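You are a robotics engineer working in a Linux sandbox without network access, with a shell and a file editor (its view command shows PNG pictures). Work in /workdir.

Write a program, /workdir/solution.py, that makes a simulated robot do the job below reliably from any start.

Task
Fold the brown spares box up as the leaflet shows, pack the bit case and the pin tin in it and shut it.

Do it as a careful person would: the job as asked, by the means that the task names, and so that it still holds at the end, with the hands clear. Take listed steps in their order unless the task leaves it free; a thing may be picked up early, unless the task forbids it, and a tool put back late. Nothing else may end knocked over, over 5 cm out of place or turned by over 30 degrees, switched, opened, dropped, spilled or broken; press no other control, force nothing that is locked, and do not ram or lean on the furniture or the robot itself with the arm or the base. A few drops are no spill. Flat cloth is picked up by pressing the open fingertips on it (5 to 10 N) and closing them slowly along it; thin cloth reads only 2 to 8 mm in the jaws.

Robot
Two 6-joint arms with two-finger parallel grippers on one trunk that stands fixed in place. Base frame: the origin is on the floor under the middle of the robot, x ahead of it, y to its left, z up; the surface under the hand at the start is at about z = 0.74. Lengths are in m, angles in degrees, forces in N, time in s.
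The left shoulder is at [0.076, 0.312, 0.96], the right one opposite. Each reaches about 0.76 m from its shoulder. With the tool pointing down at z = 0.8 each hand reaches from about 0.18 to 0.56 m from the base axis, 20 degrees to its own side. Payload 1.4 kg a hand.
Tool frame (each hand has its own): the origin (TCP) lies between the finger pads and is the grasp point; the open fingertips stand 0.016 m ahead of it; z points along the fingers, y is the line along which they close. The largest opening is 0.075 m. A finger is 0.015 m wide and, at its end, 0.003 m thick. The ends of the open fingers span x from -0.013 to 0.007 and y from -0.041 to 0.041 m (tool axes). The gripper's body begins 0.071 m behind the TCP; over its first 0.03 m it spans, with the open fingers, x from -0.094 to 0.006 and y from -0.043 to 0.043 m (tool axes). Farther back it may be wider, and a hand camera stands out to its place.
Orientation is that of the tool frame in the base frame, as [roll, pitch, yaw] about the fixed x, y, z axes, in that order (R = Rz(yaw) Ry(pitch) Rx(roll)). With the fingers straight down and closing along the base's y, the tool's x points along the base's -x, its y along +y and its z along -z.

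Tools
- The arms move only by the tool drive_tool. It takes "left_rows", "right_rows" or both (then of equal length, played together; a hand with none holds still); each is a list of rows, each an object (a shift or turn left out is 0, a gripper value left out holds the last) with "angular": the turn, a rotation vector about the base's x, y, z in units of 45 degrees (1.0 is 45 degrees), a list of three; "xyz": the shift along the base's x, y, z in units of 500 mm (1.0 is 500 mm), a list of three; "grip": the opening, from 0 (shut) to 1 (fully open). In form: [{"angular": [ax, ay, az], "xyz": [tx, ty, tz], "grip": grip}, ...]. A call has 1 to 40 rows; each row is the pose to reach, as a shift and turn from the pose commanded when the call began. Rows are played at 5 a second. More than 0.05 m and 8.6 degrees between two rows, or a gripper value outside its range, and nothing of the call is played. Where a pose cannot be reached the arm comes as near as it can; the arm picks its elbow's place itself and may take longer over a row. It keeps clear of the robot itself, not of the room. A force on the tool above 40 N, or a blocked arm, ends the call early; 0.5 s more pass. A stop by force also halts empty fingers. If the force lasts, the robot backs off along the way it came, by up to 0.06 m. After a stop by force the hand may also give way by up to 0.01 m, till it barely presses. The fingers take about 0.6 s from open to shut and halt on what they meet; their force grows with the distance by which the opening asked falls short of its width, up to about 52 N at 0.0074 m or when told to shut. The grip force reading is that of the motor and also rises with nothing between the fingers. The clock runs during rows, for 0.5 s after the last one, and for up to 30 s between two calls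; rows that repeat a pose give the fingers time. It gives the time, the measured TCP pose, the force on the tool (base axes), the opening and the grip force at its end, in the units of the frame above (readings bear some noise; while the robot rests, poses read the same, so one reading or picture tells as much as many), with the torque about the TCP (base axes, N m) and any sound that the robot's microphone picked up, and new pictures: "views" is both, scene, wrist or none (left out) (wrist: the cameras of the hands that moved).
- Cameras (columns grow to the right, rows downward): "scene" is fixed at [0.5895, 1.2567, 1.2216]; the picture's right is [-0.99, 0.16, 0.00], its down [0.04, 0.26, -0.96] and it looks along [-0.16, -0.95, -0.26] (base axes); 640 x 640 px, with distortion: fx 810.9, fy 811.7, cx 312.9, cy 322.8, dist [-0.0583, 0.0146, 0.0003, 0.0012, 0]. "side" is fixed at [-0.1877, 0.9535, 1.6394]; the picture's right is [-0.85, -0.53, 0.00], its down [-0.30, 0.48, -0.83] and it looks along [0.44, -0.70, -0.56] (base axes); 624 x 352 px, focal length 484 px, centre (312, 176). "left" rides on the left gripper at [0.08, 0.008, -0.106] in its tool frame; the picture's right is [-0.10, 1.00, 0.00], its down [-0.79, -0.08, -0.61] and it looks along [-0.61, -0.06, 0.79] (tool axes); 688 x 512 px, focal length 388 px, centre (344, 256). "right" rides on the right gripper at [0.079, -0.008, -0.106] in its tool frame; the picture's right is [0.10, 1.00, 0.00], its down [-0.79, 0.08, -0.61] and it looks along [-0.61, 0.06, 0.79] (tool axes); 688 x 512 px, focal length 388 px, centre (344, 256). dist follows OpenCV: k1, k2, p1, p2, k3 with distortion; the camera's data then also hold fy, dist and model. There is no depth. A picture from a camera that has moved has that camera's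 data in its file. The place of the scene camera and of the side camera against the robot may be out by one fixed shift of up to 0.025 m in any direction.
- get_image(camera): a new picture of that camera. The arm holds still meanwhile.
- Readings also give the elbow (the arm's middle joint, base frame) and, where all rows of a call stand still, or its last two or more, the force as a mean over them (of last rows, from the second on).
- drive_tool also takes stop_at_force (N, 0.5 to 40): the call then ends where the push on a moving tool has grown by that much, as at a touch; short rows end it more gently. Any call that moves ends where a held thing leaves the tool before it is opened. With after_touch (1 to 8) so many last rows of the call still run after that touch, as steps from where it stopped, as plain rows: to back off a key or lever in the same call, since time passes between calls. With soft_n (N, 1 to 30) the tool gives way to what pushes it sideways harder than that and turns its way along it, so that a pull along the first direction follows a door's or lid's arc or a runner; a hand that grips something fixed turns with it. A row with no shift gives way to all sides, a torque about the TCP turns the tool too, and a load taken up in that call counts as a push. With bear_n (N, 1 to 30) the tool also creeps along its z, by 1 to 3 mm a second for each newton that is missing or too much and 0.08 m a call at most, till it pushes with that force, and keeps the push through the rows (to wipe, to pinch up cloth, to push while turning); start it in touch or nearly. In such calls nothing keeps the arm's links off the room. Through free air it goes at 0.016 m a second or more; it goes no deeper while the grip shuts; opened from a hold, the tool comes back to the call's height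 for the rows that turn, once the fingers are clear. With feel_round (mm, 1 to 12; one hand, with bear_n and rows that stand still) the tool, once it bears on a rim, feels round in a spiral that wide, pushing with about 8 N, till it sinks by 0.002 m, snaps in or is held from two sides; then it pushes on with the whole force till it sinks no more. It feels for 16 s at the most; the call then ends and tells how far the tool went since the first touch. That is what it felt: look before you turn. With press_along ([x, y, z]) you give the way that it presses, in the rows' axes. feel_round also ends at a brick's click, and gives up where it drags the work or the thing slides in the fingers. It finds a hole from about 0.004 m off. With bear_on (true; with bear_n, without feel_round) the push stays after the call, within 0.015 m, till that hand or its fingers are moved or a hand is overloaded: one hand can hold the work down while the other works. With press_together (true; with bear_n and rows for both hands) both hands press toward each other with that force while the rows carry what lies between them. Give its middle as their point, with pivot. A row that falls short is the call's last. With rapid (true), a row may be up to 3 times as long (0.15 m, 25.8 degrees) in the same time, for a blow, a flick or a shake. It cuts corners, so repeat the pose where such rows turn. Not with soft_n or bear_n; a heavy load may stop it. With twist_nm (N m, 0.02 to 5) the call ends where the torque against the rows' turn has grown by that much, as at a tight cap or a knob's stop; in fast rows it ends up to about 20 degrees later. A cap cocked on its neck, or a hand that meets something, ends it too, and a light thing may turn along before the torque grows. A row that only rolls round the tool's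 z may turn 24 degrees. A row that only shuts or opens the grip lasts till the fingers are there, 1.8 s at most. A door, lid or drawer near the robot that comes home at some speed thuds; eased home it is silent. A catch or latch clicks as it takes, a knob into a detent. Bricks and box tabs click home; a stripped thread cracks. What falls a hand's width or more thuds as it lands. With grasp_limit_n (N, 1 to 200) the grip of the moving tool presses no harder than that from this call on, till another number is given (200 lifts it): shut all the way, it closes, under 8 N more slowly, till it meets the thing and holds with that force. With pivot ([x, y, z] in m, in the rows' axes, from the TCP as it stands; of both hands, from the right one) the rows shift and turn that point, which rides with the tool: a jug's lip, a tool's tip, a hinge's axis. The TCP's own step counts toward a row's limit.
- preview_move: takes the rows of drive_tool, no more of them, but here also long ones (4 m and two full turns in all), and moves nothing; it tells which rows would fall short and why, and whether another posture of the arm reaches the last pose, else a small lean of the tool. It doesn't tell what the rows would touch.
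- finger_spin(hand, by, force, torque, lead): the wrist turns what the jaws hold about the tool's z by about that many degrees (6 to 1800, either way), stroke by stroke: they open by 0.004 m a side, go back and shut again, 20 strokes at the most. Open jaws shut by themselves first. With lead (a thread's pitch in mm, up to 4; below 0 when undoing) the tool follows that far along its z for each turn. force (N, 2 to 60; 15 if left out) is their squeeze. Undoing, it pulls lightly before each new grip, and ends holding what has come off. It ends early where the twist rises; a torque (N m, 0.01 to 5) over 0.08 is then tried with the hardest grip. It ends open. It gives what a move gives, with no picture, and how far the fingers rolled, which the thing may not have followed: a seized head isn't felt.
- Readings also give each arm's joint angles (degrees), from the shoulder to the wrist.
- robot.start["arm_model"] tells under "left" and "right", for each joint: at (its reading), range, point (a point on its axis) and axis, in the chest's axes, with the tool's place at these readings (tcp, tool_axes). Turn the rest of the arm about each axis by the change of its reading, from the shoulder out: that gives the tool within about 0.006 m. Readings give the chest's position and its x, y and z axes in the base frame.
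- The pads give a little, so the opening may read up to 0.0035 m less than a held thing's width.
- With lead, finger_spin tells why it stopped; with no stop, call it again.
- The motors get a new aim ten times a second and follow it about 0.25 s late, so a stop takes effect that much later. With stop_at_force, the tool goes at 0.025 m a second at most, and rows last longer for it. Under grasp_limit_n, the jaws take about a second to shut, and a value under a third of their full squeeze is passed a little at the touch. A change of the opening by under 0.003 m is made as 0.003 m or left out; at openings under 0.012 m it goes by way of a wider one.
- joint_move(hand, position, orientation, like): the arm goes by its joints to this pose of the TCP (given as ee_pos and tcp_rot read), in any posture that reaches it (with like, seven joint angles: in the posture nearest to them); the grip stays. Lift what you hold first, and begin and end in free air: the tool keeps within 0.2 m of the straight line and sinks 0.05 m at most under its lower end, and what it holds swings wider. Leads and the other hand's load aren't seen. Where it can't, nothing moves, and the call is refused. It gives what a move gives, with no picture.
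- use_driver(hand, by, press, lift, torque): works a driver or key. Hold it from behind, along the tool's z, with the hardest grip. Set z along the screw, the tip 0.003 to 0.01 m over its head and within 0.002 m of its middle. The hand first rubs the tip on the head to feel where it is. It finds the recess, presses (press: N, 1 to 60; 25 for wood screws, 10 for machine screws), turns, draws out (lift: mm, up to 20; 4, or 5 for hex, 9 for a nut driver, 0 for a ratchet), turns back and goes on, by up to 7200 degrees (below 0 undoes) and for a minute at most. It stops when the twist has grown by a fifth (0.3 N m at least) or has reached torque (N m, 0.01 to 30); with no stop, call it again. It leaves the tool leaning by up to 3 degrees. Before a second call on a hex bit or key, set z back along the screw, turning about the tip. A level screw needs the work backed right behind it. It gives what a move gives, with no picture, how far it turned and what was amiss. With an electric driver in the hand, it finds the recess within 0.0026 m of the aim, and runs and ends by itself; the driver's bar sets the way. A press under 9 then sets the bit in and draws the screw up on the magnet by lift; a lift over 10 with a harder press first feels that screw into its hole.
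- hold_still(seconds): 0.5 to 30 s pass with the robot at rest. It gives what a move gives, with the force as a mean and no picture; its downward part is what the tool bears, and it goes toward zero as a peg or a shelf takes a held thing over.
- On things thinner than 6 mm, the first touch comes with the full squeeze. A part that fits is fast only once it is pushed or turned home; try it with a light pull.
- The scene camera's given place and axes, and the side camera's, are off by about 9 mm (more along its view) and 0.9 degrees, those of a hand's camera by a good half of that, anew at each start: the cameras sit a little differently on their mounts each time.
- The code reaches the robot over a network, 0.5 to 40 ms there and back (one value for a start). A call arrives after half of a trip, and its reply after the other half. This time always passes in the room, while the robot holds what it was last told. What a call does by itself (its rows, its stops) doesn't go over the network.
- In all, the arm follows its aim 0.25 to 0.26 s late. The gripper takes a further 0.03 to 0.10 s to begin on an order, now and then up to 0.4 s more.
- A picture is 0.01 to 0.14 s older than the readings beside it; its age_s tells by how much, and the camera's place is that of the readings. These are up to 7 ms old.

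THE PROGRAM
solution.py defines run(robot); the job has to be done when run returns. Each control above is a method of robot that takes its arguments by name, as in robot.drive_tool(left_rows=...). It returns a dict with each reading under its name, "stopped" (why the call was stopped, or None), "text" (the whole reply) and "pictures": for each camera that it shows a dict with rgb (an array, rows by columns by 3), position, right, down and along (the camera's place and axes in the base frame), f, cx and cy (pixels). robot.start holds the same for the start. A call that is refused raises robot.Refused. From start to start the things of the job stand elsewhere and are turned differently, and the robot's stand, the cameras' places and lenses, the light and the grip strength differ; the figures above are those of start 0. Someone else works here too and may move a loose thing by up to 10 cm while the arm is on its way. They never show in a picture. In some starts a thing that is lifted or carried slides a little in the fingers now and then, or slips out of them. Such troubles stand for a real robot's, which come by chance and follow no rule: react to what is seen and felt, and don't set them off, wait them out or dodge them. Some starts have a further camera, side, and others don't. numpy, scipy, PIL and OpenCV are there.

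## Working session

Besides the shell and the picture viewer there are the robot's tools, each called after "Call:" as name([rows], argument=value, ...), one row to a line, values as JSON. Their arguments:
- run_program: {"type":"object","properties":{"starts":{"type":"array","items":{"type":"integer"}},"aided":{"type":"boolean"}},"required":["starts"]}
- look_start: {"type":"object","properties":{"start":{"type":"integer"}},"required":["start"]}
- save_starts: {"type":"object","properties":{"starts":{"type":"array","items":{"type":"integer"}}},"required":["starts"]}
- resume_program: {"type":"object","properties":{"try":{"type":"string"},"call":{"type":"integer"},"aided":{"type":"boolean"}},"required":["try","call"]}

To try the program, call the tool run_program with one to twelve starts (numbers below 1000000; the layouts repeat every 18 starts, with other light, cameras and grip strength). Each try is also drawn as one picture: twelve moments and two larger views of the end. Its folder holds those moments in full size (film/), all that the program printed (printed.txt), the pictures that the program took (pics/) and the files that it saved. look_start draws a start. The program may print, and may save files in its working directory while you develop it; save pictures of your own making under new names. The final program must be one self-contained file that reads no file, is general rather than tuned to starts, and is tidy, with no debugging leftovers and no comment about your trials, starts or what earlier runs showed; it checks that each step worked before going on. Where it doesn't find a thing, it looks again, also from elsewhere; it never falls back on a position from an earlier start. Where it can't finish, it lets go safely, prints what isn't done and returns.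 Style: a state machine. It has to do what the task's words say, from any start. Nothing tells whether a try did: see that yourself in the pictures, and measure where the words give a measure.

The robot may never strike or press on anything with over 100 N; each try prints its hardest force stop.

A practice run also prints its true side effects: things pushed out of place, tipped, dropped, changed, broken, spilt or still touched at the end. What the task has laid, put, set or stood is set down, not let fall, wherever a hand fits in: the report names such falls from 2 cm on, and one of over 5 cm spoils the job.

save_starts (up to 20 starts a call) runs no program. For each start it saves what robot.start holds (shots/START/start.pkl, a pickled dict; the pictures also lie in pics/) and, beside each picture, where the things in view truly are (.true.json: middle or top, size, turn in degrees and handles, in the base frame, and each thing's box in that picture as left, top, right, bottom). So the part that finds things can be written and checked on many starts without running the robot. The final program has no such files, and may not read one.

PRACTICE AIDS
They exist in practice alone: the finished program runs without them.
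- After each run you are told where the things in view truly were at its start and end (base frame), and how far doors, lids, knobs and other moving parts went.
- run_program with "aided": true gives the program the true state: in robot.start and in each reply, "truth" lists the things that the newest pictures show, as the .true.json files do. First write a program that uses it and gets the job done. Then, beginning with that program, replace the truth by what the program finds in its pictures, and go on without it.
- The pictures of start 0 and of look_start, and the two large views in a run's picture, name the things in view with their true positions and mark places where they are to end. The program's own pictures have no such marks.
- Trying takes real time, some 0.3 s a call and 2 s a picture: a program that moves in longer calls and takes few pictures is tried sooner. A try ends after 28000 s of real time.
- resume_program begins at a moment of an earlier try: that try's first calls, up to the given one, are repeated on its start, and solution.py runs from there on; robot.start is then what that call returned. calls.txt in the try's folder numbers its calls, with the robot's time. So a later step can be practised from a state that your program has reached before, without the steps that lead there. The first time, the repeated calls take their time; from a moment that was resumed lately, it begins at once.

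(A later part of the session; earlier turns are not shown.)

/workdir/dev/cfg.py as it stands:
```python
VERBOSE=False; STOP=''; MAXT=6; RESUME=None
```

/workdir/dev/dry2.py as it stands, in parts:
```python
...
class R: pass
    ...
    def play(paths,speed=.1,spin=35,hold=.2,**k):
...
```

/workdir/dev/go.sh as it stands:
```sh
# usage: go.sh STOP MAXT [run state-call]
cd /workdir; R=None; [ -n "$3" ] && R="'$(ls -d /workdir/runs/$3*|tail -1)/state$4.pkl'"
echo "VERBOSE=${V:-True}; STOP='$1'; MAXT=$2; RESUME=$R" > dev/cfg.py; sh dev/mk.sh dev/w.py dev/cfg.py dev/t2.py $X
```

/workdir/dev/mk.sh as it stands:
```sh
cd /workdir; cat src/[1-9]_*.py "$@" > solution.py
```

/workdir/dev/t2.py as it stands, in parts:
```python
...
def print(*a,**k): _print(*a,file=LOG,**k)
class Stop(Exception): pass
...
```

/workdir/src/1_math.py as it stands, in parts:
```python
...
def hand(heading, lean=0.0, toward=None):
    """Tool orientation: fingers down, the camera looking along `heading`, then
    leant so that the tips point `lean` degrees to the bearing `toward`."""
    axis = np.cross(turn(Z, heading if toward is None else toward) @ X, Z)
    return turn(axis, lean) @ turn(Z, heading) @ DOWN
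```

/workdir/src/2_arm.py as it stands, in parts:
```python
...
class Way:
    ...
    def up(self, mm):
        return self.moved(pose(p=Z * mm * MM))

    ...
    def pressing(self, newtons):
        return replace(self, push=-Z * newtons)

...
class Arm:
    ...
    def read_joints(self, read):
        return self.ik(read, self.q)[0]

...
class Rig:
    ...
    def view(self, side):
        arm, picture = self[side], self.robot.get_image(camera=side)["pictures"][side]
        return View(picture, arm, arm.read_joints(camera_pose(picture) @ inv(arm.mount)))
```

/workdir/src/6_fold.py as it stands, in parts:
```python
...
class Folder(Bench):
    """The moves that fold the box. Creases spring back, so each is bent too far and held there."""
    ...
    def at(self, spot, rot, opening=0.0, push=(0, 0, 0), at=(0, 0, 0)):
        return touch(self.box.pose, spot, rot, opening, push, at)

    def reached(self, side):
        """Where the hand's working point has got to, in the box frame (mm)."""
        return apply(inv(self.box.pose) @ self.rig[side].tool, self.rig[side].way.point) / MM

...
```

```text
truly, at the end (base frame, m): brown spares box middle [0.34, 0.105, 0.741], turned -84.0 degrees; bit case middle [0.346, 0.068, 0.752], turned -173.0 degrees; brown spares box inside top [0.342, 0.105, 0.743], turned -84.0 degrees; pin tin middle [0.332, 0.14, 0.752], turned 6.0 degrees; brown spares box left side middle [0.33, 0.196, 0.763], turned to 89.5 degrees (shut 90.0, open 0.0); brown spares box left lid wing middle [0.335, 0.191, 0.766], turned to 93.9 degrees (shut 90.0, open 0.0); brown spares box left front ear middle [0.275, 0.163, 0.763], turned to 89.6 degrees (shut 90.0, open 0.0); brown spares box wall top middle [0.282, 0.099, 0.785], turned to 76.9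 degrees (shut 90.0, open 0.0); brown spares box left back ear middle [0.391, 0.178, 0.763], turned to 89.4 degrees (shut 90.0, open 0.0); brown spares box lid middle [0.347, 0.106, 0.782], turned to 94.7 degrees (shut 90.0, open 0.0); brown spares box inner wall middle [0.285, 0.099, 0.765], turned to 101.9 degrees (shut 90.0, open 0.0); brown spares box front wall middle [0.278, 0.098, 0.763], turned to 89.5 degrees (shut 90.0, open 0.0); brown spares box lid flap middle [0.29, 0.1, 0.763], turned to 85.0 degrees (shut 90.0, open 0.0); brown spares box back wall middle [0.402, 0.112, 0.763], turned to 87.6 degrees (shut 90.0, open 0.0); brown spares box right front ear middle [0.289, 0.035, 0.763], turned to 89.6 degrees (shut 90.0, open 0.0); brown spares box right lid wing middle [0.354, 0.02, 0.766], turned to 92.8 degrees (shut 90.0, open 0.0)
truly, parts that move: brown spares box right front ear turns from 90 (shut) to 0 (open) degrees: -0 at the start, -2.4 to 157.2 on the way, 89.6 at the end; brown spares box inner wall turns from 90 (shut) to 0 (open) degrees: 0 at the start, 0 to 110.7 on the way, 101.9 at the end; brown spares box wall top turns from 90 (shut) to 0 (open) degrees: -0 at the start, -0 to 81.1 on the way, 76.9 at the end; brown spares box right side turns from 90 (shut) to 0 (open) degrees: 0 at the start, -0.1 to 135.6 on the way, 89.6 at the end; brown spares box front wall turns from 90 (shut) to 0 (open) degrees: -0 at the start, -0 to 91.3 on the way, 89.5 at the end; brown spares box left front ear turns from 90 (shut) to 0 (open) degrees: -0 at the start, -2.3 to 152.3 on the way, 89.6 at the end; brown spares box right back ear turns from 90 (shut) to 0 (open) degrees: 0 at the start, -2.4 to 162.9 on the way, 90.3 at the end; brown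 spares box left side turns from 90 (shut) to 0 (open) degrees: 0 at the start, -0.3 to 135.5 on the way, 89.5 at the end
calls 367 real 1088 troubles 0 The box is folded, packed and shut.

start 80: the program ran to its end; ended at 828 s after 410 calls; force stops 0; side effects: none; picture: runs/101_start80/film.png
truly, at the start (base frame, m): brown spares box middle [0.364, -0.104, 0.741], turned -73.0 degrees; bit case middle [0.421, -0.27, 0.749], turned -177.0 degrees; brown spares box inside top [0.366, -0.104, 0.743], turned -73.0 degrees; pin tin middle [0.326, 0.193, 0.749], turned 176.0 degrees; brown spares box left front ear middle [0.249, -0.022, 0.741], turned to -0.0 degrees (shut 90.0, open 0.0); brown spares box left side middle [0.33, 0.004, 0.741], turned to 0.0 degrees (shut 90.0, open 0.0); brown spares box left back ear middle [0.409, 0.028, 0.741], turned to 0.0 degrees (shut 90.0, open 0.0); brown spares box front wall middle [0.285, -0.129, 0.741], turned to -0.0 degrees (shut 90.0, open 0.0); brown spares box wall top middle [0.261, -0.137, 0.741], turned to -0.0 degrees (shut 90.0, open 0.0); brown spares box inner wall middle [0.238, -0.144, 0.741], turned to 0.0 degrees (shut 90.0, open 0.0); brown spares box back wall middle [0.444, -0.079, 0.741], turned to -0.0 degrees (shut 90.0, open 0.0); brown spares box left lid wing middle [0.49, 0.043, 0.741], turned to 0.0 degrees (shut 90.0, open 0.0); box leaflet middle [0.492, -0.604, 0.873], turned -87.0 degrees; brown spares box lid middle [0.518, -0.056, 0.741], turned to -0.0 degrees (shut 90.0, open 0.0); brown spares box right front ear middle [0.317, -0.237, 0.741], turned to -0.0 degrees (shut 90.0, open 0.0); brown spares box right side middle [0.398, -0.212, 0.741],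 turned to 0.0 degrees (shut 90.0, open 0.0)
truly, at the end (base frame, m): brown spares box middle [0.329, 0.111, 0.741], turned -82.0 degrees; bit case middle [0.336, 0.079, 0.752], turned -173.0 degrees; brown spares box inside top [0.331, 0.112, 0.743], turned -82.0 degrees; brown spares box left side middle [0.316, 0.202, 0.763], turned to 91.3 degrees (shut 90.0, open 0.0); brown spares box left lid wing middle [0.322, 0.196, 0.765], turned to 99.0 degrees (shut 90.0, open 0.0); brown spares box left front ear middle [0.262, 0.166, 0.762], turned to 89.6 degrees (shut 90.0, open 0.0); brown spares box wall top middle [0.271, 0.103, 0.785], turned to 77.1 degrees (shut 90.0, open 0.0); brown spares box left back ear middle [0.377, 0.186, 0.762], turned to 89.4 degrees (shut 90.0, open 0.0); brown spares box lid middle [0.336, 0.112, 0.781], turned to 96.0 degrees (shut 90.0, open 0.0); brown spares box inner wall middle [0.275, 0.104, 0.765], turned to 101.7 degrees (shut 90.0, open 0.0); brown spares box front wall middle [0.268, 0.103, 0.763], turned to 89.5 degrees (shut 90.0, open 0.0); brown spares box lid flap middle [0.279, 0.104, 0.761], turned to 83.6 degrees (shut 90.0, open 0.0); brown spares box back wall middle [0.391, 0.12, 0.763], turned to 87.4 degrees (shut 90.0, open 0.0); brown spares box right front ear middle [0.28, 0.039, 0.763], turned to 89.6 degrees (shut 90.0, open 0.0); brown spares box right lid wing middle [0.346, 0.028, 0.765], turned to 96.9 degrees (shut 90.0, open 0.0); brown spares box right back ear middle [0.396, 0.053, 0.763], turned to 89.8 degrees (shut 90.0, open 0.0)
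truly, parts that move: brown spares box left front ear turns from 90 (shut) to 0 (open) degrees: -0 at the start, -0 to 152.6 on the way, 89.6 at the end; brown spares box left side turns from 90 (shut) to 0 (open) degrees: 0 at the start, -0.1 to 132.9 on the way, 91.3 at the end; brown spares box left back ear turns from 90 (shut) to 0 (open) degrees: 0 at the start, 0 to 162.7 on the way, 89.4 at the end; brown spares box front wall turns from 90 (shut) to 0 (open) degrees: -0 at the start, -0 to 92.6 on the way, 89.5 at the end; brown spares box wall top turns from 90 (shut) to 0 (open) degrees: -0 at the start, -0 to 81.4 on the way, 77.1 at the end; brown spares box inner wall turns from 90 (shut) to 0 (open) degrees: 0 at the start, 0 to 111.5 on the way, 101.7 at the end; brown spares box back wall turns from 90 (shut) to 0 (open) degrees: -0 at the start, -0.7 to 90.6 on the way, 87.4 at the end; brown spares box left lid wing turns from 90 (shut) to 0 (open) degrees: 0 at the start, -0.7 to 168.7 on the way, 99 at the end
calls 410 real 1192 troubles 1 The box is folded, packed and shut.

start 86: the program ran to its end; ended at 771 s after 379 calls; force stops 0; side effects: none; picture: runs/101_start86/film.png
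truly, at the start (base frame, m): brown spares box middle [0.382, 0.069, 0.741], turned -96.0 degrees; bit case middle [0.466, -0.169, 0.749], turned -170.0 degrees; brown spares box inside top [0.384, 0.069, 0.743], turned -96.0 degrees; pin tin middle [0.502, 0.244, 0.749], turned 4.0 degrees; brown spares box right front ear middle [0.285, -0.034, 0.741], turned to -0.0 degrees (shut 90.0, open 0.0); brown spares box right side middle [0.369, -0.044, 0.741], turned to 0.0 degrees (shut 90.0, open 0.0); brown spares box wall top middle [0.275, 0.081, 0.741], turned to -0.0 degrees (shut 90.0, open 0.0); brown spares box front wall middle [0.299, 0.078, 0.741], turned to -0.0 degrees (shut 90.0, open 0.0); brown spares box inner wall middle [0.25, 0.084, 0.741], turned to 0.0 degrees (shut 90.0, open 0.0); brown spares box right back ear middle [0.452, -0.053, 0.741], turned to 0.0 degrees (shut 90.0, open 0.0); brown spares box back wall middle [0.465, 0.06, 0.741], turned to -0.0 degrees (shut 90.0, open 0.0); brown spares box left front ear middle [0.31, 0.191, 0.741], turned to -0.0 degrees (shut 90.0, open 0.0); brown spares box left side middle [0.395, 0.181, 0.741], turned to 0.0 degrees (shut 90.0, open 0.0); brown spares box right lid wing middle [0.533, -0.052, 0.741], turned to 0.0 degrees (shut 90.0, open 0.0); brown spares box lid middle [0.542, 0.051, 0.741], turned to -0.0 degrees (shut 90.0, open 0.0); brown spares box left back ear middle [0.477, 0.172, 0.741], turned to 0.0 degrees (shut 90.0, open 0.0)
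truly, at the end (base frame, m): brown spares box middle [0.342, 0.101, 0.741], turned -84.0 degrees; bit case middle [0.344, 0.066, 0.752], turned -173.0 degrees; brown spares box inside top [0.343, 0.101, 0.743], turned -84.0 degrees; pin tin middle [0.337, 0.139, 0.752], turned 6.0 degrees; brown spares box left side middle [0.332, 0.192, 0.763], turned to 89.6 degrees (shut 90.0, open 0.0); brown spares box left lid wing middle [0.337, 0.187, 0.766], turned to 92.6 degrees (shut 90.0, open 0.0); brown spares box left front ear middle [0.277, 0.159, 0.763], turned to 89.5 degrees (shut 90.0, open 0.0); box leaflet middle [0.461, -0.44, 0.873], turned -85.0 degrees; brown spares box wall top middle [0.284, 0.095, 0.785], turned to 78.8 degrees (shut 90.0, open 0.0); brown spares box left back ear middle [0.393, 0.174, 0.763], turned to 90.1 degrees (shut 90.0, open 0.0); brown spares box lid middle [0.349, 0.102, 0.782], turned to 94.9 degrees (shut 90.0, open 0.0); brown spares box inner wall middle [0.287, 0.095, 0.765], turned to 100.0 degrees (shut 90.0, open 0.0); brown spares box front wall middle [0.28, 0.095, 0.763], turned to 89.4 degrees (shut 90.0, open 0.0); brown spares box lid flap middle [0.292, 0.096, 0.763], turned to 84.7 degrees (shut 90.0, open 0.0); brown spares box back wall middle [0.404, 0.108, 0.763], turned to 87.3 degrees (shut 90.0, open 0.0); brown spares box right front ear middle [0.29, 0.031, 0.763], turned to 89.5 degrees (shut 90.0, open 0.0)
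truly, parts that move: brown spares box right front ear turns from 90 (shut) to 0 (open) degrees: -0 at the start, -4.1 to 153.3 on the way, 89.5 at the end; brown spares box right side turns from 90 (shut) to 0 (open) degrees: 0 at the start, 0 to 136.4 on the way, 89.6 at the end; brown spares box wall top turns from 90 (shut) to 0 (open) degrees: -0 at the start, -0 to 90.8 on the way, 78.8 at the end; brown spares box front wall turns from 90 (shut) to 0 (open) degrees: -0 at the start, -0 to 91.3 on the way, 89.4 at the end; brown spares box inner wall turns from 90 (shut) to 0 (open) degrees: 0 at the start, 0 to 110.3 on the way, 100 at the end; brown spares box right back ear turns from 90 (shut) to 0 (open) degrees: 0 at the start, -4.1 to 161.6 on the way, 90 at the end; brown spares box back wall turns from 90 (shut) to 0 (open) degrees: -0 at the start, -1.3 to 89.9 on the way, 87.3 at the end; brown spares box left front ear turns from 90 (shut) to 0 (open) degrees: -0 at the start, -1.1 to 152.7 on the way, 89.5 at the end
calls 379 real 1076 troubles 2 The box is folded, packed and shut.

start 74: the program ran to its end; ended at 622 s after 319 calls; force stops 0; side effects: none; picture: runs/101_start74/film.png
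truly, at the start (base frame, m): brown spares box middle [0.296, -0.055, 0.741], turned -71.0 degrees; bit case middle [0.367, -0.245, 0.749], turned 76.0 degrees; brown spares box inside top [0.298, -0.054, 0.743], turned -71.0 degrees; pin tin middle [0.408, 0.18, 0.749], turned 64.0 degrees; brown spares box left back ear middle [0.337, 0.079, 0.741], turned to 0.0 degrees (shut 90.0, open 0.0); brown spares box left side middle [0.259, 0.052, 0.741], turned to 0.0 degrees (shut 90.0, open 0.0); brown spares box left lid wing middle [0.418, 0.096, 0.741], turned to 0.0 degrees (shut 90.0, open 0.0); brown spares box back wall middle [0.375, -0.028, 0.741], turned to -0.0 degrees (shut 90.0, open 0.0); brown spares box right front ear middle [0.252, -0.189, 0.741], turned to -0.0 degrees (shut 90.0, open 0.0); brown spares box left front ear middle [0.179, 0.024, 0.741], turned to -0.0 degrees (shut 90.0, open 0.0); brown spares box right side middle [0.333, -0.162, 0.741], turned to 0.0 degrees (shut 90.0, open 0.0); brown spares box lid middle [0.449, -0.002, 0.741], turned to -0.0 degrees (shut 90.0, open 0.0); brown spares box front wall middle [0.217, -0.082, 0.741], turned to -0.0 degrees (shut 90.0, open 0.0); brown spares box wall top middle [0.194, -0.09, 0.741], turned to -0.0 degrees (shut 90.0, open 0.0); brown spares box right back ear middle [0.411, -0.134, 0.741], turned to 0.0 degrees (shut 90.0, open 0.0); brown spares box inner wall middle [0.171, -0.098, 0.741], turned to 0.0 degrees (shut 90.0, open 0.0)
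truly, at the end (base frame, m): brown spares box middle [0.389, 0.083, 0.741], turned -90.0 degrees; bit case middle [0.367, -0.245, 0.749], turned 76.0 degrees; brown spares box inside top [0.39, 0.083, 0.743], turned -90.0 degrees; pin tin middle [0.348, 0.384, 0.749], turned 17.0 degrees; brown spares box left front ear middle [0.327, 0.152, 0.768], turned to 84.4 degrees (shut 90.0, open 0.0); brown spares box left side middle [0.388, 0.179, 0.763], turned to 79.3 degrees (shut 90.0, open 0.0); brown spares box inner wall middle [0.322, 0.083, 0.789], turned to 67.7 degrees (shut 90.0, open 0.0); brown spares box wall top middle [0.301, 0.083, 0.779], turned to 42.5 degrees (shut 90.0, open 0.0); brown spares box front wall middle [0.314, 0.083, 0.759], turned to 52.2 degrees (shut 90.0, open 0.0); brown spares box left back ear middle [0.446, 0.155, 0.767], turned to 89.9 degrees (shut 90.0, open 0.0); brown spares box right front ear middle [0.328, 0.014, 0.767], turned to 83.3 degrees (shut 90.0, open 0.0); box leaflet middle [0.535, -0.55, 0.873], turned -90.0 degrees; brown spares box back wall middle [0.472, 0.084, 0.741], turned to 0.0 degrees (shut 90.0, open 0.0); brown spares box right side middle [0.389, -0.012, 0.763], turned to 79.7 degrees (shut 90.0, open 0.0); brown spares box left lid wing middle [0.552, 0.187, 0.742], turned to 0.1 degrees (shut 90.0, open 0.0); brown spares box right back ear middle [0.448, 0.012, 0.767], turned to 89.6 degrees (shut 90.0, open 0.0)
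truly, parts that move: brown spares box left back ear turns from 90 (shut) to 0 (open) degrees: 0 at the start, -2.7 to 160.6 on the way, 89.9 at the end; brown spares box left side turns from 90 (shut) to 0 (open) degrees: 0 at the start, -0.1 to 135.7 on the way, 79.3 at the end; brown spares box left lid wing turns from 90 (shut) to 0 (open) degrees: 0 at the start, 0 to 0.1 on the way, 0.1 at the end; brown spares box back wall turns from 90 (shut) to 0 (open) degrees: -0 at the start, -1.4 to 0.9 on the way, 0 at the end; brown spares box right front ear turns from 90 (shut) to 0 (open) degrees: -0 at the start, -5.4 to 150.1 on the way, 83.3 at the end; brown spares box left front ear turns from 90 (shut) to 0 (open) degrees: -0 at the start, -2.7 to 152.9 on the way, 84.4 at the end; brown spares box right side turns from 90 (shut) to 0 (open) degrees: 0 at the start, 0 to 137 on the way, 79.7 at the end; brown spares box lid turns from 90 (shut) to 0 (open) degrees: -0 at the start, -0.7 to 0.9 on the way, -0 at the end
calls 319 real 819 troubles 5 Not done: roll the front over until its tabs click; fold the back up; crease the lid; fold the left wing in; fold the right wing in; fold the flap in; pack the bit case; pack the pin tin; shut the lid
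```

```bash
cd /workdir; for s in 85 89 80 86; do echo "-- $s"; grep -B3 -A3 -E 'trouble|>>' runs/101_start$s/log.txt | grep -v click | cut -c1-190 | head -24; done; echo; echo ---74; sed -n '/roll the front/,$p' runs/101_start74/log.txt | cut -c1-170 | head -70
```

```text
-- 85
off [-0.1 -2.7] 0.4
== #53 t=74 real=93 bc [ 313.9 -245.5] err[4.3 3.3] -0 pt [369.5 337.6] err[2.2 4.8] 0
put the box in place
  #57 >> None ["right hand out of reach, approached as far as the arm can: row 20 (row 20: the arm would meet the robot's body; short by 0.003 m and 0.0 degrees)"]
  #57 l [23.7 83.3  3.3] F[-8  7 17] w0.0/39 r [-76.  -92.6   3.5] F[ 4  3 13] w0.0/39  box[-1 -26 -12]
  #58 l [72.4 32.2 10. ] F[ 0 -1  1] w0.0/38 r [-75.7 -93.9   5.1] F[ 2  3 12] w0.0/39  box[1 -31 -15]
  #59 l [66.8 39.4  5.4] F[1 1 0] w0.0/39 r [-75.3 -93.9   5.1] F[ 2  2 14] w0.0/39  box[0 -31 -15]
--
== #91 t=137 real=175 bc [ 313.9 -245.5] err[4.3 3.3] -0 pt [348.5 396.7] err[3.8 7.8] 1
lift the left side
  #95 l [ 0.6 67.2  0.4] F[ 0 -3 23] w73.0/0  box[1 -1 1]
  #96 >> stopped in row 2 (left hand): the force on the tool passed its limit at 40 N (the readings are from after the stop); the commanded pose is now the measured one []
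  #96 l [-2.9 64.4  4.2] F[1 0 0] w70.1/0  box[-0 0 1]
  trouble: stopped in row 2 (left hand): the force on the tool passed its limit at 40 N (the readings are from after the stop); the commanded pose is now the measured one
   refine 523 0.99
  #105 t=158 saw [384.8  87.2] 0.8 box[0 0 1] ls=-0/0 
== #105 t=158 real=198 bc [ 313.9 -245.5] err[4.3 3.3] -0 pt [348.4 395.8] err[3.5 6.9] 1
--
  #220 r [-53.6 -53.1  47.6] F[ 0  0 18] w0.0/39 wt=73 box[4 2 -0] t1
  #221 l [-60.2  36.2  20.5] F[ 0  2 10] w8.9/27 iw=107 box[4 2 -0] t1
  #222 l [-60.5  36.   19.9] F[-1  0  8] w9.1/17 iw=101 wt=79 box[4 2 -0] t1
  #223 l [-60.3  36.3  19.7] F[-1  1 10] w9.4/10 iw=100 wt=81 box[4 2 -0] t1
  #224 iw=98 box[4 2 -0]
   refine 407 1.0
-- 89
== #66 t=89 real=113 bc [ 560. -222.] err[-2.   0.4] -1 pt [351.1 392.4] err[-0.8 -2. ] 0
put the box in place
  #70 l [-11.8 171.9   4.5] F[ 1 -4 15] w0.0/36 r [-137.4   18.1    5.8] F[ 3 -4 12] w0.0/39  box[-53 56 -22]
  #71 >> None ["right hand out of reach, approached as far as the arm can: row 1 (row 1: the arm would meet the robot's body; short by 0.011 m and 2.0 degrees)"]
  #71 l [ -9.1 169.4   5.7] F[ 2 -3 16] w0.0/36 r [-137.4   18.3    5.9] F[ 3 -5 11] w0.0/38  box[-53 56 -22]
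  trouble: the right hand fell short
   refine 486 1.0
  #80 t=112 saw [392.8  82.8] 5.9 box[0 0 0]  
== #80 t=112 real=145 bc [ 560. -222.] err[-2.   0.4] -1 pt [351.1 392.4] err[-0.8 -2. ] 0
--
  #207 r [-50.  -54.9  47.7] F[ 0 -1 20] w0.0/37  box[6 4 -1] t1
  #208 l [-58.   35.9  20.2] F[-1  1 10] w8.8/26 wt=72 box[6 5 -1] t1
  #209 l [-58.1  36.1  19.8] F[0 0 7] w9.1/16 iw=106 wt=75 box[6 5 -1] t1
  #210 l [-58.3  35.7  19.3] F[0 0 9] w9.3/11 iw=100 wt=80 box[6 5 -1] t1
  #211 iw=98 box[6 5 -1]
   refine 416 0.95
--
== #278 t=561 real=755 bc [ 560. -222.] err[-2.   0.4] -1 pt [352.9 397. ] err[-3.9 -5.8] 2
fold the right wing in
  #283 bw=42 box[-7 1 0] t25
  #287 >> None ['right hand out of reach, approached as far as the arm can: row 25 (row 25: the arm would meet the other arm; short by 0.002 m and 4.0 degrees)']
  #287 lf=-5 rlw=129 box[-17 -1 0] t25
  #288 lf=-0 rlw=66 box[-18 2 0] t24
  #290 r [107.  -69.6  98. ] F[ 0 -6  1] w9.9/3 l [107.8 -52.7  97. ] F[-1  6  1] w2.2/51 bw=44 l=35 rlw=148 box[-15 11 0] t21
-- 80
  #227 l [-60.6  35.4  12.8] F[1 0 2] w8.9/17  box[3 0 0] t1
  #228 l [-60.6  35.4  12.7] F[1 0 1] w9.2/12 iw=105 wt=76 box[3 0 0] t1
  #229 l [-60.7  35.3  12.2] F[ 1 -1  1] w9.5/6 iw=100 wt=80 box[3 0 0] t1
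  #230 l [-64.3  37.8  10.1] F[ 0 -1  1] w14.3/0 iw=98 box[1 1 0]
  #231 fw=89 box[1 1 0]
   refine 424 0.99
--
  #372 l [-56.8  81.2  45.3] F[ 0 -1 14] w5.4/2  box[-0 -2 -0]
  #373 r [  9.6  -6.2 108.6] F[2 0 3] w72.1/0 l=54 box[-0 -2 -0]
  #374 l=37 box[-0 -2 -0]
  trouble: the lid has stuck
  #377 bw=46 box[-0 -2 -0]
   refine 405 1.0
  #383 t=764 saw [341.  103.3] 7.2 box[1 -1 0] back=43/46 lid=40/37 flap=63/62 
== #383 t=764 real=1084 bc [346.2  72.2] err[-0.8 -3.5] -0 pt [340.3 140.1] err[-1.7  1.7] -1
square the wings
  #387 >> stopped in row 13 (right hand): the held thing left the tool; the commanded pose is now the measured one []
  #388 l [97.7 53.3 89.5] F[0 4 0] w10.5/5 r [ 93.4 -53.7  90.8] F[-2 -5  1] w9.2/1 bw=43 llw=169 lf=25 rlw=168 box[-3 9 -1]
  #389 llw=100 lf=44 rlw=98 box[1 8 0]
   refine 407 0.96
-- 86
  #185 l [-62.9  37.   78.7] F[-2  1 -1] w0.0/40 fw=90 iw=2 lfe=90 rfe=90 box[-1 0 -0] t1
  #186 l [-48.6  37.7  82.7] F[-2  1  2] w49.6/0 iw=10 lfe=92 rfe=95 wt=12 box[1 1 -1]
  #187 l [-26.   37.   56.5] F[ 0 -1  6] w49.8/1 iw=26 lfe=99 ls=81 rfe=102 wt=52 box[1 1 -1]
  #188 >> stopped in row 6 (left hand): the held thing left the tool; the commanded pose is now the measured one []
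  #188 l [-59.3  36.   27.4] F[ 0 -1  2] w33.2/3 iw=37 lfe=93 ls=89 rfe=93 wt=91 box[1 1 -1]
  #189 l [-60.2  34.1  20. ] F[1 1 8] w8.6/55 iw=110 lfe=90 rfe=90 wt=70 box[2 0 -1]
  #193 r [-52.1 -62.8  48.9] F[1 1 9] w0.0/42  box[5 1 -0] t1
--
  #196 l [-58.8  33.3  19.3] F[1 0 7] w9.0/12 iw=108 wt=72 box[5 1 -0] t1
  #197 l [-58.9  33.2  18.8] F[ 0 -1  6] w9.2/7 iw=104 wt=76 box[5 0 -0] t1
  #198 l [-65.1  36.9  13.2] F[ 0 -1  3] w14.4/0 iw=99 wt=80 box[1 2 2]
  #199 l [-64.4  36.6  11.6] F[ 0 -1  2] w8.6/55  box[1 2 2] t1
   refine 465 0.99
  #204 t=411 saw [393.4  84.8] 3.0 box[0 -0 -1] front=90/89 top=85/81 inner=95/98 ls=90/89 rs=91/89 
--
  #215 t=431 saw [339.3 107.5] 7.7 box[0 1 -1]  
== #215 t=431 real=539 bc [ 460.9 -163.7] err[ 1.1 -0.5] -0 pt [343.6 396.5] err[-3.6  8.6] 2
fold the back up
  trouble: the right hand has missed the card
   refine 448 0.96
  #228 t=448 saw [343.4 108. ] 7.3 box[0 2 0] back=3/-0 lid=-4/0 
== #228 t=448 real=557 bc [ 460.9 -163.7] err[ 1.1 -0.5] -0 pt [346.1 396.7] err[-1.2  8.1] 2

---74
roll the front over until its tabs click
  #190 rs=84 box[2 3 -0]
  #191 r [ 19.8 -97.4  16.6] F[-3  0  1] w2.0/57  box[7 -1 -0]
  #192 r [ 10.4 -89.9  15. ] F[-2 -1 12] w2.0/57 rs=87 box[-2 5 -0]
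   refine 208 1.0
  #194 t=390 saw [392.   87.8] -0.1 box[1 -0 -0] rs=91/87 front=51/49 
  #197 l [-63.   35.7  77.6] F[-3  0  0] w0.0/43 fw=89 iw=2 lfe=89 rfe=90 box[1 -0 -0] t1
  #198 l [-47.4  36.1  83.4] F[-3  1  2] w50.0/0 fw=91 iw=10 lfe=92 rfe=94 wt=12 box[4 1 -1]
  #199 l [-24.2  36.8  57.7] F[1 0 5] w50.4/1 iw=25 lfe=98 ls=81 rfe=97 wt=52 box[4 1 -1]
  #200 l [-59.1  36.2  24. ] F[-1  0  5] w31.2/2 fw=89 iw=56 lfe=91 ls=88 rfe=91 wt=81 box[4 1 -1]
  #201 >> stopped in row 2 (left hand): the held thing left the tool; the commanded pose is now the measured one []
  #202 l [-57.8  33.   19. ] F[ 2 -1  7] w8.4/58 iw=111 lfe=90 rfe=90 wt=69 box[5 -0 -2]
  #203 rs=89 box[9 -1 -0] t1
  #206 r [-56.3 -63.   46. ] F[1 2 8] w0.0/39  box[8 -0 -0] t2
  #207 l [-56.1  32.6  18.5] F[ 0 -1  8] w8.8/24  box[8 -0 -0] t2
  #208 l [-56.2  32.5  18.5] F[0 1 8] w8.8/18  box[8 -0 -0] t2
  #209 l [-56.1  32.7  18.5] F[0 0 8] w8.8/12  box[8 -0 -0] t2
  #210 l [-56.3  32.5  18.5] F[ 0 -1  5] w9.2/7  box[8 -0 -0] t2
  #211 l [-57.1  34.4  13.4] F[0 0 2] w14.4/1 iw=99 wt=73 box[5 2 2]
  #212 l [-57.4  34.6  13.1] F[ 1 -2  4] w8.4/57 iw=110 wt=71 box[6 1 1] t1
  #213 l [-57.5  34.6  13.1] F[ 1 -1  4] w8.8/25  box[6 -0 1] t1
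  #214 l [-57.5  34.6  13.1] F[ 1 -1  4] w8.8/18  box[6 -0 1] t1
  #215 l [-57.5  34.5  13.1] F[ 1 -1  4] w9.2/12  box[6 -0 1] t1
  #216 l [-58.   33.7  13. ] F[0 0 3] w9.2/6  box[6 -0 1] t1
  #217 l [-61.4  37.1  11.2] F[1 0 2] w14.4/1 iw=103 box[3 3 3]
  #218 l [-60.5  36.9  11.2] F[ 1 -1  2] w8.4/57 iw=109 box[4 1 1] t1
  #219 l [-60.2  37.1  11.2] F[ 1 -1  2] w8.8/25  box[4 1 1] t1
  #220 l [-60.2  37.1  11.2] F[ 1 -1  3] w8.8/18  box[4 1 1] t1
  #221 l [-60.2  37.1  11.2] F[ 0 -2  3] w9.2/12  box[4 1 1] t1
  #222 l [-60.3  37.1  11.2] F[ 0 -1  3] w9.2/6  box[4 1 1] t1
  #223 l [-60.4  37.4  10.3] F[ 1 -1  2] w14.4/1 iw=102 box[3 2 2]
  #224 l [-60.9  37.4  10.2] F[ 1 -2  1] w8.4/57 iw=110 box[4 1 1] t1
  #225 fw=87 iw=78 ls=85 rs=85 wt=54 box[1 2 3]
  #226 fw=52 iw=65 lfe=86 ls=78 rfe=84 rs=79 wt=44 box[5 4 5]
   refine 502 0.99
  #229 t=458 saw [396.3  93.5] 4.7 box[1 -2 0] front=50/52 top=102/44 inner=-0/65 ls=81/78 rs=85/79 
== #229 t=458 real=598 bc [ 364.6 -239.9] err[ 1.4 -0.1] 0 pt [342.1 394.2] err[-2.6  7.5] 0
roll the front over until its tabs click
  trouble: the right hand has missed the card
   refine 475 1.0
  #242 t=478 saw [396.6  93.4] 4.7 box[0 -2 0] front=50/52 top=102/44 inner=-0/65 ls=80/78 rs=85/79 
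== #242 t=478 real=617 bc [ 364.6 -239.9] err[ 1.4 -0.1] 0 pt [342.1 394.2] err[-2.6  7.5] 0
put the box in place
  #247 ls=80 box[0 -1 0]
  #248 l [-13.6  88.5  25.1] F[0 1 2] w2.0/56  box[-9 -6 -4]
  #249 ls=78 box[3 -0 -0]
   refine 474 0.94
  #253 t=497 saw [386.5  85.7] 0.5 box[1 1 -1]  
== #253 t=497 real=640 bc [ 364.6 -239.9] err[ 1.4 -0.1] 0 pt [342.1 394.2] err[-2.6  7.5] 0
roll the front over until its tabs click
  #257 rs=85 box[2 2 -1]
  #258 r [ 20.2 -97.3  17.1] F[-4 -2  1] w2.0/57  box[7 -1 -1]
  #259 r [ 11.1 -92.8  15.7] F[ 0 -1 12] w2.0/57 rs=88 box[-2 2 -0]
   refine 226 1.0
  #261 t=509 saw [392.2  84.5] 0.1 box[1 0 -0] rs=94/88 front=49/52 
  #264 l [-6.6 36.7 80.2] F[-3  2  2] w72.0/0 fw=84 iw=59 lfe=105 rfe=89 wt=38 box[2 0 -0]
  #265 l [-19.8  37.9  56. ] F[-3  0 -1] w43.2/2 fw=87 lfe=91 box[4 1 -1] t1
  #266 >> stopped in row 7 (left hand): the held thing left the tool; the commanded pose is now the measured one []
  #266 l [-58.   37.2  32.3] F[0 0 0] w34.0/4 iw=95 ls=82 wt=33 box[5 2 -1]
  #267 l [-57.5  35.3  28.7] F[ 0  3 11] w8.4/33 fw=91 iw=121 ls=87 wt=57 box[6 2 -1]
  #268 wt=59 box[9 3 -0] t2
  #271 r [-58.7 -70.3  43.5] F[1 2 6] w0.0/40 iw=120 box[9 2 -0] t2
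  #272 l [-56.5  33.9  28.1] F[ 0  2 16] w8.4/32  box[9 2 -0] t2
  #273 l [-56.5  33.8  28.1] F[ 0  2 15] w8.4/32  box[9 2 -0] t2
  #274 l [-56.5  33.7  27.9] F[ 0  2 15] w8.4/32  box[9 2 -0] t2
  #275 l [-56.4  33.7  27.9] F[-1  2 15] w8.4/32  box[9 2 -0] t2
  #276 l [-59.   35.1  14.4] F[1 0 2] w14.4/1 iw=107 wt=65 box[5 4 3] t1
  #277 l [-59.5  34.9  13.7] F[ 2 -1  5] w8.4/57 iw=111 wt=69 box[6 3 1] t1
  #278 l [-59.6  34.9  13.6] F[ 1 -1  5] w8.8/25  box[6 3 1] t1
  #279 l [-59.6  34.9  13.6] F[ 2 -1  4] w8.8/18  box[6 3 1] t1
```

```bash
cd /workdir; for r in runs/101*; do echo "-- $r"; sed -n '/roll the front/,/saw.*top=/p' $r/log.txt | awk '/iw=1[01][0-9]/{f=1} f' | head -9 | grep -v refine | sed -E 's/ (lfe|rfe|ls|rs)=[0-9]+//g; s/saw .*/saw/; s/ +/ /g' | cut -c1-90 | head -7; done
```

```text
-- runs/101_start73
 #189 l [-59.1 36.1 21.1] F[ 1 0 10] w8.7/50 iw=111 wt=69 box[2 -0 -2]
 #193 r [-50.8 -54.5 48.2] F[-1 0 20] w0.0/42 box[3 -0 -1] t1
 #194 l [-59.9 35.8 20.6] F[1 1 9] w9.0/23 iw=107 wt=73 box[3 -0 -1] t1
 #195 l [-59.9 35.8 20.1] F[0 1 8] w9.2/17 iw=102 wt=78 box[3 -0 -1] t1
 #196 >> None ['heard: click, click']
 #196 l [-59.7 35.7 19.7] F[0 1 9] w9.2/12 iw=100 wt=81 box[3 -0 -1] t1
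 #197 fw=89 iw=98 box[3 -0 -1]
-- runs/101_start74
 #202 l [-57.8 33. 19. ] F[ 2 -1 7] w8.4/58 iw=111 wt=69 box[5 -0 -2]
 #203 box[9 -1 -0] t1
 #206 r [-56.3 -63. 46. ] F[1 2 8] w0.0/39 box[8 -0 -0] t2
 #207 l [-56.1 32.6 18.5] F[ 0 -1 8] w8.8/24 box[8 -0 -0] t2
 #208 l [-56.2 32.5 18.5] F[0 1 8] w8.8/18 box[8 -0 -0] t2
 #209 l [-56.1 32.7 18.5] F[0 0 8] w8.8/12 box[8 -0 -0] t2
 #210 l [-56.3 32.5 18.5] F[ 0 -1 5] w9.2/7 box[8 -0 -0] t2
-- runs/101_start76
 #206 l [-61.3 35.6 19. ] F[0 0 8] w8.7/51 iw=111 wt=69 box[0 -0 -2]
 #210 r [-52.7 -53.7 47.4] F[ 0 -1 19] w0.0/36 box[1 1 -1] t1
 #211 l [-61.3 35.4 18.5] F[0 1 9] w8.7/28 box[1 1 -1] t1
 #212 l [-61.3 35.4 18.4] F[0 0 7] w9.0/16 iw=107 wt=73 box[1 1 -1] t1
 #213 l [-61.4 35.4 17.9] F[0 0 5] w9.3/11 iw=103 wt=77 box[1 1 -1] t1
 #214 >> None ['heard: click, click']
 #214 l [-61.4 35.2 17.6] F[0 1 8] w9.3/6 iw=100 wt=81 box[1 1 -1]
-- runs/101_start78
 #198 l [-60.4 34. 19.1] F[1 1 7] w8.9/27 iw=109 wt=71 box[3 -1 -2]
 #202 r [-56. -54.5 46. ] F[ 0 -1 18] w0.0/44 box[3 -1 -2] t1
 #203 l [-60.7 33.9 18.4] F[1 0 7] w8.9/26 iw=106 wt=75 box[3 -1 -2] t1
 #204 l [-60.8 33.9 18.3] F[1 0 6] w8.9/27 box[3 0 -2] t1
 #205 l [-60.8 33.9 18.3] F[0 1 6] w8.9/27 box[3 0 -2] t1
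 #206 l [-60.9 33.9 18.2] F[0 1 8] w8.9/26 iw=104 wt=76 box[3 0 -2] t1
 #207 >> None ['heard: click, click']
-- runs/101_start79
 #189 l [-61.3 35.1 18.8] F[ 1 -1 6] w8.6/54 iw=111 wt=69 box[2 1 -2]
 #193 r [-55.5 -53.4 46.4] F[-1 0 18] w0.0/39 box[3 1 -1] t1
 #194 l [-61.2 35.6 17.9] F[0 0 9] w8.8/23 iw=105 wt=75 box[3 1 -1] t1
 #195 l [-61.3 35.4 17.5] F[-1 0 7] w9.1/18 iw=100 wt=80 box[3 1 -1] t1
 #196 >> None ['heard: click, click']
 #196 l [-61.5 35.5 17.3] F[-1 1 8] w9.4/11 box[3 1 -1] t1
 #197 iw=98 wt=81 box[3 1 -1]
-- runs/101_start80
 #215 l [-59.7 34. 20.7] F[2 2 9] w8.6/30 iw=112 wt=68 box[3 -1 -1]
 #219 r [-51.9 -55.6 48.5] F[ 1 -1 21] w0.0/40 box[3 -1 -1] t1
 #220 l [-60. 34.2 20.6] F[ 0 3 10] w8.6/30 box[3 -1 -1] t1
 #221 l [-60. 34.2 20.6] F[-1 2 10] w8.6/30 box[3 -1 -1] t1
 #222 l [-60. 34.2 20.6] F[-1 2 10] w8.6/30 wt=70 box[3 -1 -1] t1
 #223 l [-60. 34.2 20.6] F[-1 2 10] w8.6/30 iw=110 box[3 -1 -1] t1
 #224 l [-60.5 35. 13.3] F[1 0 1] w13.8/0 iw=106 box[3 -1 -1]
-- runs/101_start81
 #207 l [-58.4 35.4 17.6] F[2 0 6] w8.6/50 iw=111 wt=69 box[4 4 -2]
 #211 r [-51.2 -54.1 47.1] F[ 1 0 19] w0.0/39 box[5 4 -1] t1
 #212 l [-58.8 35.1 17.5] F[2 1 8] w8.8/26 iw=110 wt=71 box[5 4 -1] t1
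 #213 l [-59. 35.2 17.4] F[0 1 5] w9.0/16 box[5 4 -1] t1
 #214 l [-59.1 35.1 17. ] F[1 0 4] w9.2/11 iw=105 wt=75 box[5 5 -1] t1
 #215 l [-59.1 35.5 16.3] F[1 0 4] w9.5/6 iw=100 wt=80 box[5 5 -1] t1
 #216 >> None ['heard: click, click']
-- runs/101_start82
 #201 l [-58.9 34.8 19.5] F[1 0 8] w8.6/34 iw=112 wt=68 box[5 2 -1]
 #205 r [-52.1 -53.7 47.9] F[-1 -1 19] w0.0/41 box[5 2 -1] t1
 #206 l [-59.8 34.5 18.8] F[0 1 9] w8.6/33 box[5 2 -1] t1
 #207 l [-59.9 34.5 18.8] F[1 1 9] w8.6/33 box[5 2 -1] t1
 #208 l [-59.9 34.5 18.8] F[0 2 8] w8.6/33 box[5 2 -1] t1
 #209 l [-59.9 34.5 18.8] F[0 1 9] w8.6/34 box[5 2 -1] t1
 #210 l [-59.8 34.8 15.2] F[1 0 2] w13.7/0 iw=105 wt=71 box[5 2 -1]
-- runs/101_start85
 #216 l [-60. 35.8 20.9] F[0 2 9] w8.9/50 fw=90 iw=109 wt=71 box[3 2 -1]
 #220 r [-53.6 -53.1 47.6] F[ 0 0 18] w0.0/39 wt=73 box[4 2 -0] t1
 #221 l [-60.2 36.2 20.5] F[ 0 2 10] w8.9/27 iw=107 box[4 2 -0] t1
 #222 l [-60.5 36. 19.9] F[-1 0 8] w9.1/17 iw=101 wt=79 box[4 2 -0] t1
 #223 >> None ['heard: click, click']
 #223 l [-60.3 36.3 19.7] F[-1 1 10] w9.4/10 iw=100 wt=81 box[4 2 -0] t1
 #224 iw=98 box[4 2 -0]
-- runs/101_start86
 #189 l [-60.2 34.1 20. ] F[1 1 8] w8.6/55 iw=110 wt=70 box[2 0 -1]
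 #193 r [-52.1 -62.8 48.9] F[1 1 9] w0.0/42 box[5 1 -0] t1
 #194 l [-58.9 33.2 19.4] F[-2 1 10] w8.8/24 box[5 1 -0] t1
 #195 l [-58.8 33.2 19.4] F[1 0 9] w9.0/17 box[5 1 -0] t1
 #196 l [-58.8 33.3 19.3] F[1 0 7] w9.0/12 iw=108 wt=72 box[5 1 -0] t1
 #197 l [-58.9 33.2 18.8] F[ 0 -1 6] w9.2/7 iw=104 wt=76 box[5 0 -0] t1
 #198 l [-65.1 36.9 13.2] F[ 0 -1 3] w14.4/0 iw=99 wt=80 box[1 2 2]
-- runs/101_start88
 #201 l [-58.6 34.6 20.8] F[0 0 8] w8.9/32 iw=110 wt=70 box[4 0 -1]
 #205 r [-51.9 -54.6 46.8] F[ 0 -1 20] w0.0/42 box[4 0 -1] t1
 #206 l [-59.2 34.6 20.3] F[0 1 9] w8.9/31 box[4 0 -1] t1
 #207 l [-59.3 34.6 20.3] F[1 1 9] w8.9/32 iw=109 wt=71 box[4 0 -1] t1
 #208 l [-59.3 34.6 20.3] F[ 1 1 10] w8.9/31 box[4 0 -1] t1
 #209 l [-59.3 34.6 20.4] F[ 2 1 10] w8.9/31 box[4 0 -1] t1
 #210 >> None ['heard: click, click']
-- runs/101_start89
 #203 l [-57.7 35.9 20.7] F[1 1 9] w8.6/50 iw=110 wt=70 box[5 4 -2]
 #207 r [-50. -54.9 47.7] F[ 0 -1 20] w0.0/37 box[6 4 -1] t1
 #208 l [-58. 35.9 20.2] F[-1 1 10] w8.8/26 wt=72 box[6 5 -1] t1
 #209 l [-58.1 36.1 19.8] F[0 0 7] w9.1/16 iw=106 wt=75 box[6 5 -1] t1
 #210 >> None ['heard: click, click']
 #210 l [-58.3 35.7 19.3] F[0 0 9] w9.3/11 iw=100 wt=80 box[6 5 -1] t1
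 #211 iw=98 box[6 5 -1]
```

```bash
cd /workdir; ls runs/101_start74 | grep -v -E 'view|state' ; sed -n '203,208p' runs/101_start74/calls.txt | cut -c1-400; ls runs/101_start74/film; ls runs/101_start74/state*
```

```text
calls.txt
film
film.png
log.txt
pics
printed.txt
solution.py
203 408.8 s drive_tool
204 410.6 s drive_tool
205 412.8 s drive_tool
206 415.7 s drive_tool
207 417.7 s drive_tool
208 419.4 s drive_tool
00_0s.png
01_27s.png
02_52s.png
03_88s.png
04_118s.png
05_151s.png
06_191s.png
07_246s.png
08_311s.png
09_429s.png
10_532s.png
11_622s.png
runs/101_start74/state100.pkl
runs/101_start74/state110.pkl
runs/101_start74/state120.pkl
runs/101_start74/state130.pkl
runs/101_start74/state149.pkl
runs/101_start74/state168.pkl
runs/101_start74/state186.pkl
runs/101_start74/state229.pkl
runs/101_start74/state242.pkl
runs/101_start74/state253.pkl
runs/101_start74/state294.pkl
runs/101_start74/state307.pkl
runs/101_start74/state318.pkl
runs/101_start74/state319.pkl
runs/101_start74/state53.pkl
runs/101_start74/state66.pkl
runs/101_start74/state78.pkl
runs/101_start74/state90.pkl
```

View /workdir/runs/101_start74/film/09_429s.png

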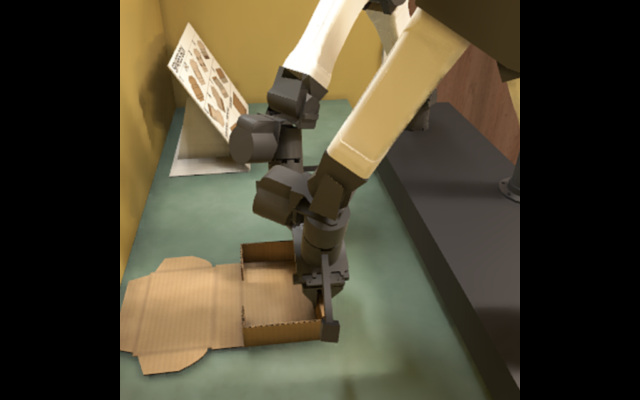

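```bash
cd /workdir; cat > dev/x.py <<'E'

def _seat(self):
    spy=self.rig.robot
    squeezing = self.rig["left"].way.pressing(5)
    top = self.at((self.reached("left")[0] + 9, -52, 47), hand(15, 30, 85))
    self.play({"right": [top.up(43), top.up(8)]})
    self.play({"right": [top.up(1), top.pressing(18)]}, 0.05, hold=0.6)
    print(spy.last['text'])
    A=self.rig['right']
    print('cmd',A.command[:3,3]*1000,Rotation.from_matrix(A.command[:3,:3]).as_euler('xyz',degrees=True), np.degrees(A.read_joints(A.command)), np.degrees(A.limits).T)
    A=self.rig['left']
    print('cmd',A.command[:3,3]*1000,Rotation.from_matrix(A.command[:3,:3]).as_euler('xyz',degrees=True), np.degrees(A.read_joints(A.command)))
    self.rig.view('right'); self.rig.view('left')
    raise Stop()
Folder.seat_tabs=_seat
E
X=dev/x.py V=True sh dev/go.sh '' 4 101_start74 186
```

```text
(no output)
```

Call:
resume_program(try="101_start74", call=186, aided=true)

```text
start 74: the program ran to its end; ended at 414 s after 21 calls; force stops 0; side effects: spares front is still touched; spares roll is still touched; spares inner is still touched; picture: runs/102_start74/film.png
truly, at the start (base frame, m): brown spares box middle [0.296, -0.055, 0.741], turned -71.0 degrees; bit case middle [0.367, -0.245, 0.749], turned 76.0 degrees; brown spares box inside top [0.298, -0.054, 0.743], turned -71.0 degrees; pin tin middle [0.408, 0.18, 0.749], turned 64.0 degrees; brown spares box left back ear middle [0.337, 0.079, 0.741], turned to 0.0 degrees (shut 90.0, open 0.0); brown spares box left side middle [0.259, 0.052, 0.741], turned to 0.0 degrees (shut 90.0, open 0.0); brown spares box left lid wing middle [0.418, 0.096, 0.741], turned to 0.0 degrees (shut 90.0, open 0.0);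 brown spares box back wall middle [0.375, -0.028, 0.741], turned to -0.0 degrees (shut 90.0, open 0.0); brown spares box right front ear middle [0.252, -0.189, 0.741], turned to -0.0 degrees (shut 90.0, open 0.0); brown spares box left front ear middle [0.179, 0.024, 0.741], turned to -0.0 degrees (shut 90.0, open 0.0); brown spares box right side middle [0.333, -0.162, 0.741], turned to 0.0 degrees (shut 90.0, open 0.0); brown spares box lid middle [0.449, -0.002, 0.741], turned to -0.0 degrees (shut 90.0, open 0.0); brown spares box front wall middle [0.217, -0.082, 0.741], turned to -0.0 degrees (shut 90.0, open 0.0); brown spares box wall top middle [0.194, -0.09, 0.741], turned to -0.0 degrees (shut 90.0, open 0.0); brown spares box right back ear middle [0.411, -0.134, 0.741], turned to 0.0 degrees (shut 90.0, open 0.0); brown spares box inner wall middle [0.171, -0.098, 0.741], turned to 0.0 degrees (shut 90.0, open 0.0)
truly, at the end (base frame, m): brown spares box middle [0.402, 0.085, 0.742], turned -91.0 degrees; bit case middle [0.367, -0.245, 0.749], turned 76.0 degrees; brown spares box inside top [0.404, 0.084, 0.744], turned -91.0 degrees; pin tin middle [0.348, 0.384, 0.749], turned 17.0 degrees; brown spares box left front ear middle [0.344, 0.151, 0.764], turned to 89.6 degrees (shut 90.0, open 0.0); brown spares box right front ear middle [0.342, 0.02, 0.764], turned to 89.6 degrees (shut 90.0, open 0.0); brown spares box inner wall middle [0.346, 0.085, 0.766], turned to 110.5 degrees (shut 90.0, open 0.0); brown spares box front wall middle [0.34, 0.086, 0.763], turned to 90.0 degrees (shut 90.0, open 0.0); brown spares box wall top middle [0.343, 0.086, 0.786], turned to 69.5 degrees (shut 90.0, open 0.0); brown spares box right side middle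 [0.4, -0.008, 0.764], turned to 88.1 degrees (shut 90.0, open 0.0); brown spares box left side middle [0.403, 0.177, 0.764], turned to 88.1 degrees (shut 90.0, open 0.0); brown spares box left back ear middle [0.461, 0.151, 0.765], turned to 90.4 degrees (shut 90.0, open 0.0); brown spares box right back ear middle [0.459, 0.016, 0.765], turned to 89.9 degrees (shut 90.0, open 0.0); brown spares box back wall middle [0.485, 0.083, 0.743], turned to -0.1 degrees (shut 90.0, open 0.0); brown spares box lid middle [0.563, 0.082, 0.744], turned to -0.0 degrees (shut 90.0, open 0.0); brown spares box right lid wing middle [0.564, -0.021, 0.744], turned to 0.5 degrees (shut 90.0, open 0.0)
truly, parts that move: brown spares box left back ear turns from 90 (shut) to 0 (open) degrees: 0 at the start, -2.7 to 160.6 on the way, 90.4 at the end; brown spares box left side turns from 90 (shut) to 0 (open) degrees: 0 at the start, -0.1 to 135.7 on the way, 88.1 at the end; brown spares box left lid wing turns from 90 (shut) to 0 (open) degrees: 0 at the start, 0 to 0.1 on the way, 0.1 at the end; brown spares box back wall turns from 90 (shut) to 0 (open) degrees: -0 at the start, -0.4 to 0.9 on the way, -0.1 at the end; brown spares box right front ear turns from 90 (shut) to 0 (open) degrees: -0 at the start, -5.4 to 150.1 on the way, 89.6 at the end; brown spares box left front ear turns from 90 (shut) to 0 (open) degrees: -0 at the start, -2.7 to 152.9 on the way, 89.6 at the end; brown spares box right side turns from 90 (shut) to 0 (open) degrees: 0 at the start, 0 to 137 on the way, 88.1 at the end; brown spares box lid turns from 90 (shut) to 0 (open) degrees: -0 at the start, -0.1 to 0.9 on the way, -0 at the end
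calls 207 real 65 troubles 0 cmd [333.1 126.4 761.3] [-177.9   20.8   90.6] [ 29.2  27.3 125.1  18.8  71.  -59.1]
```

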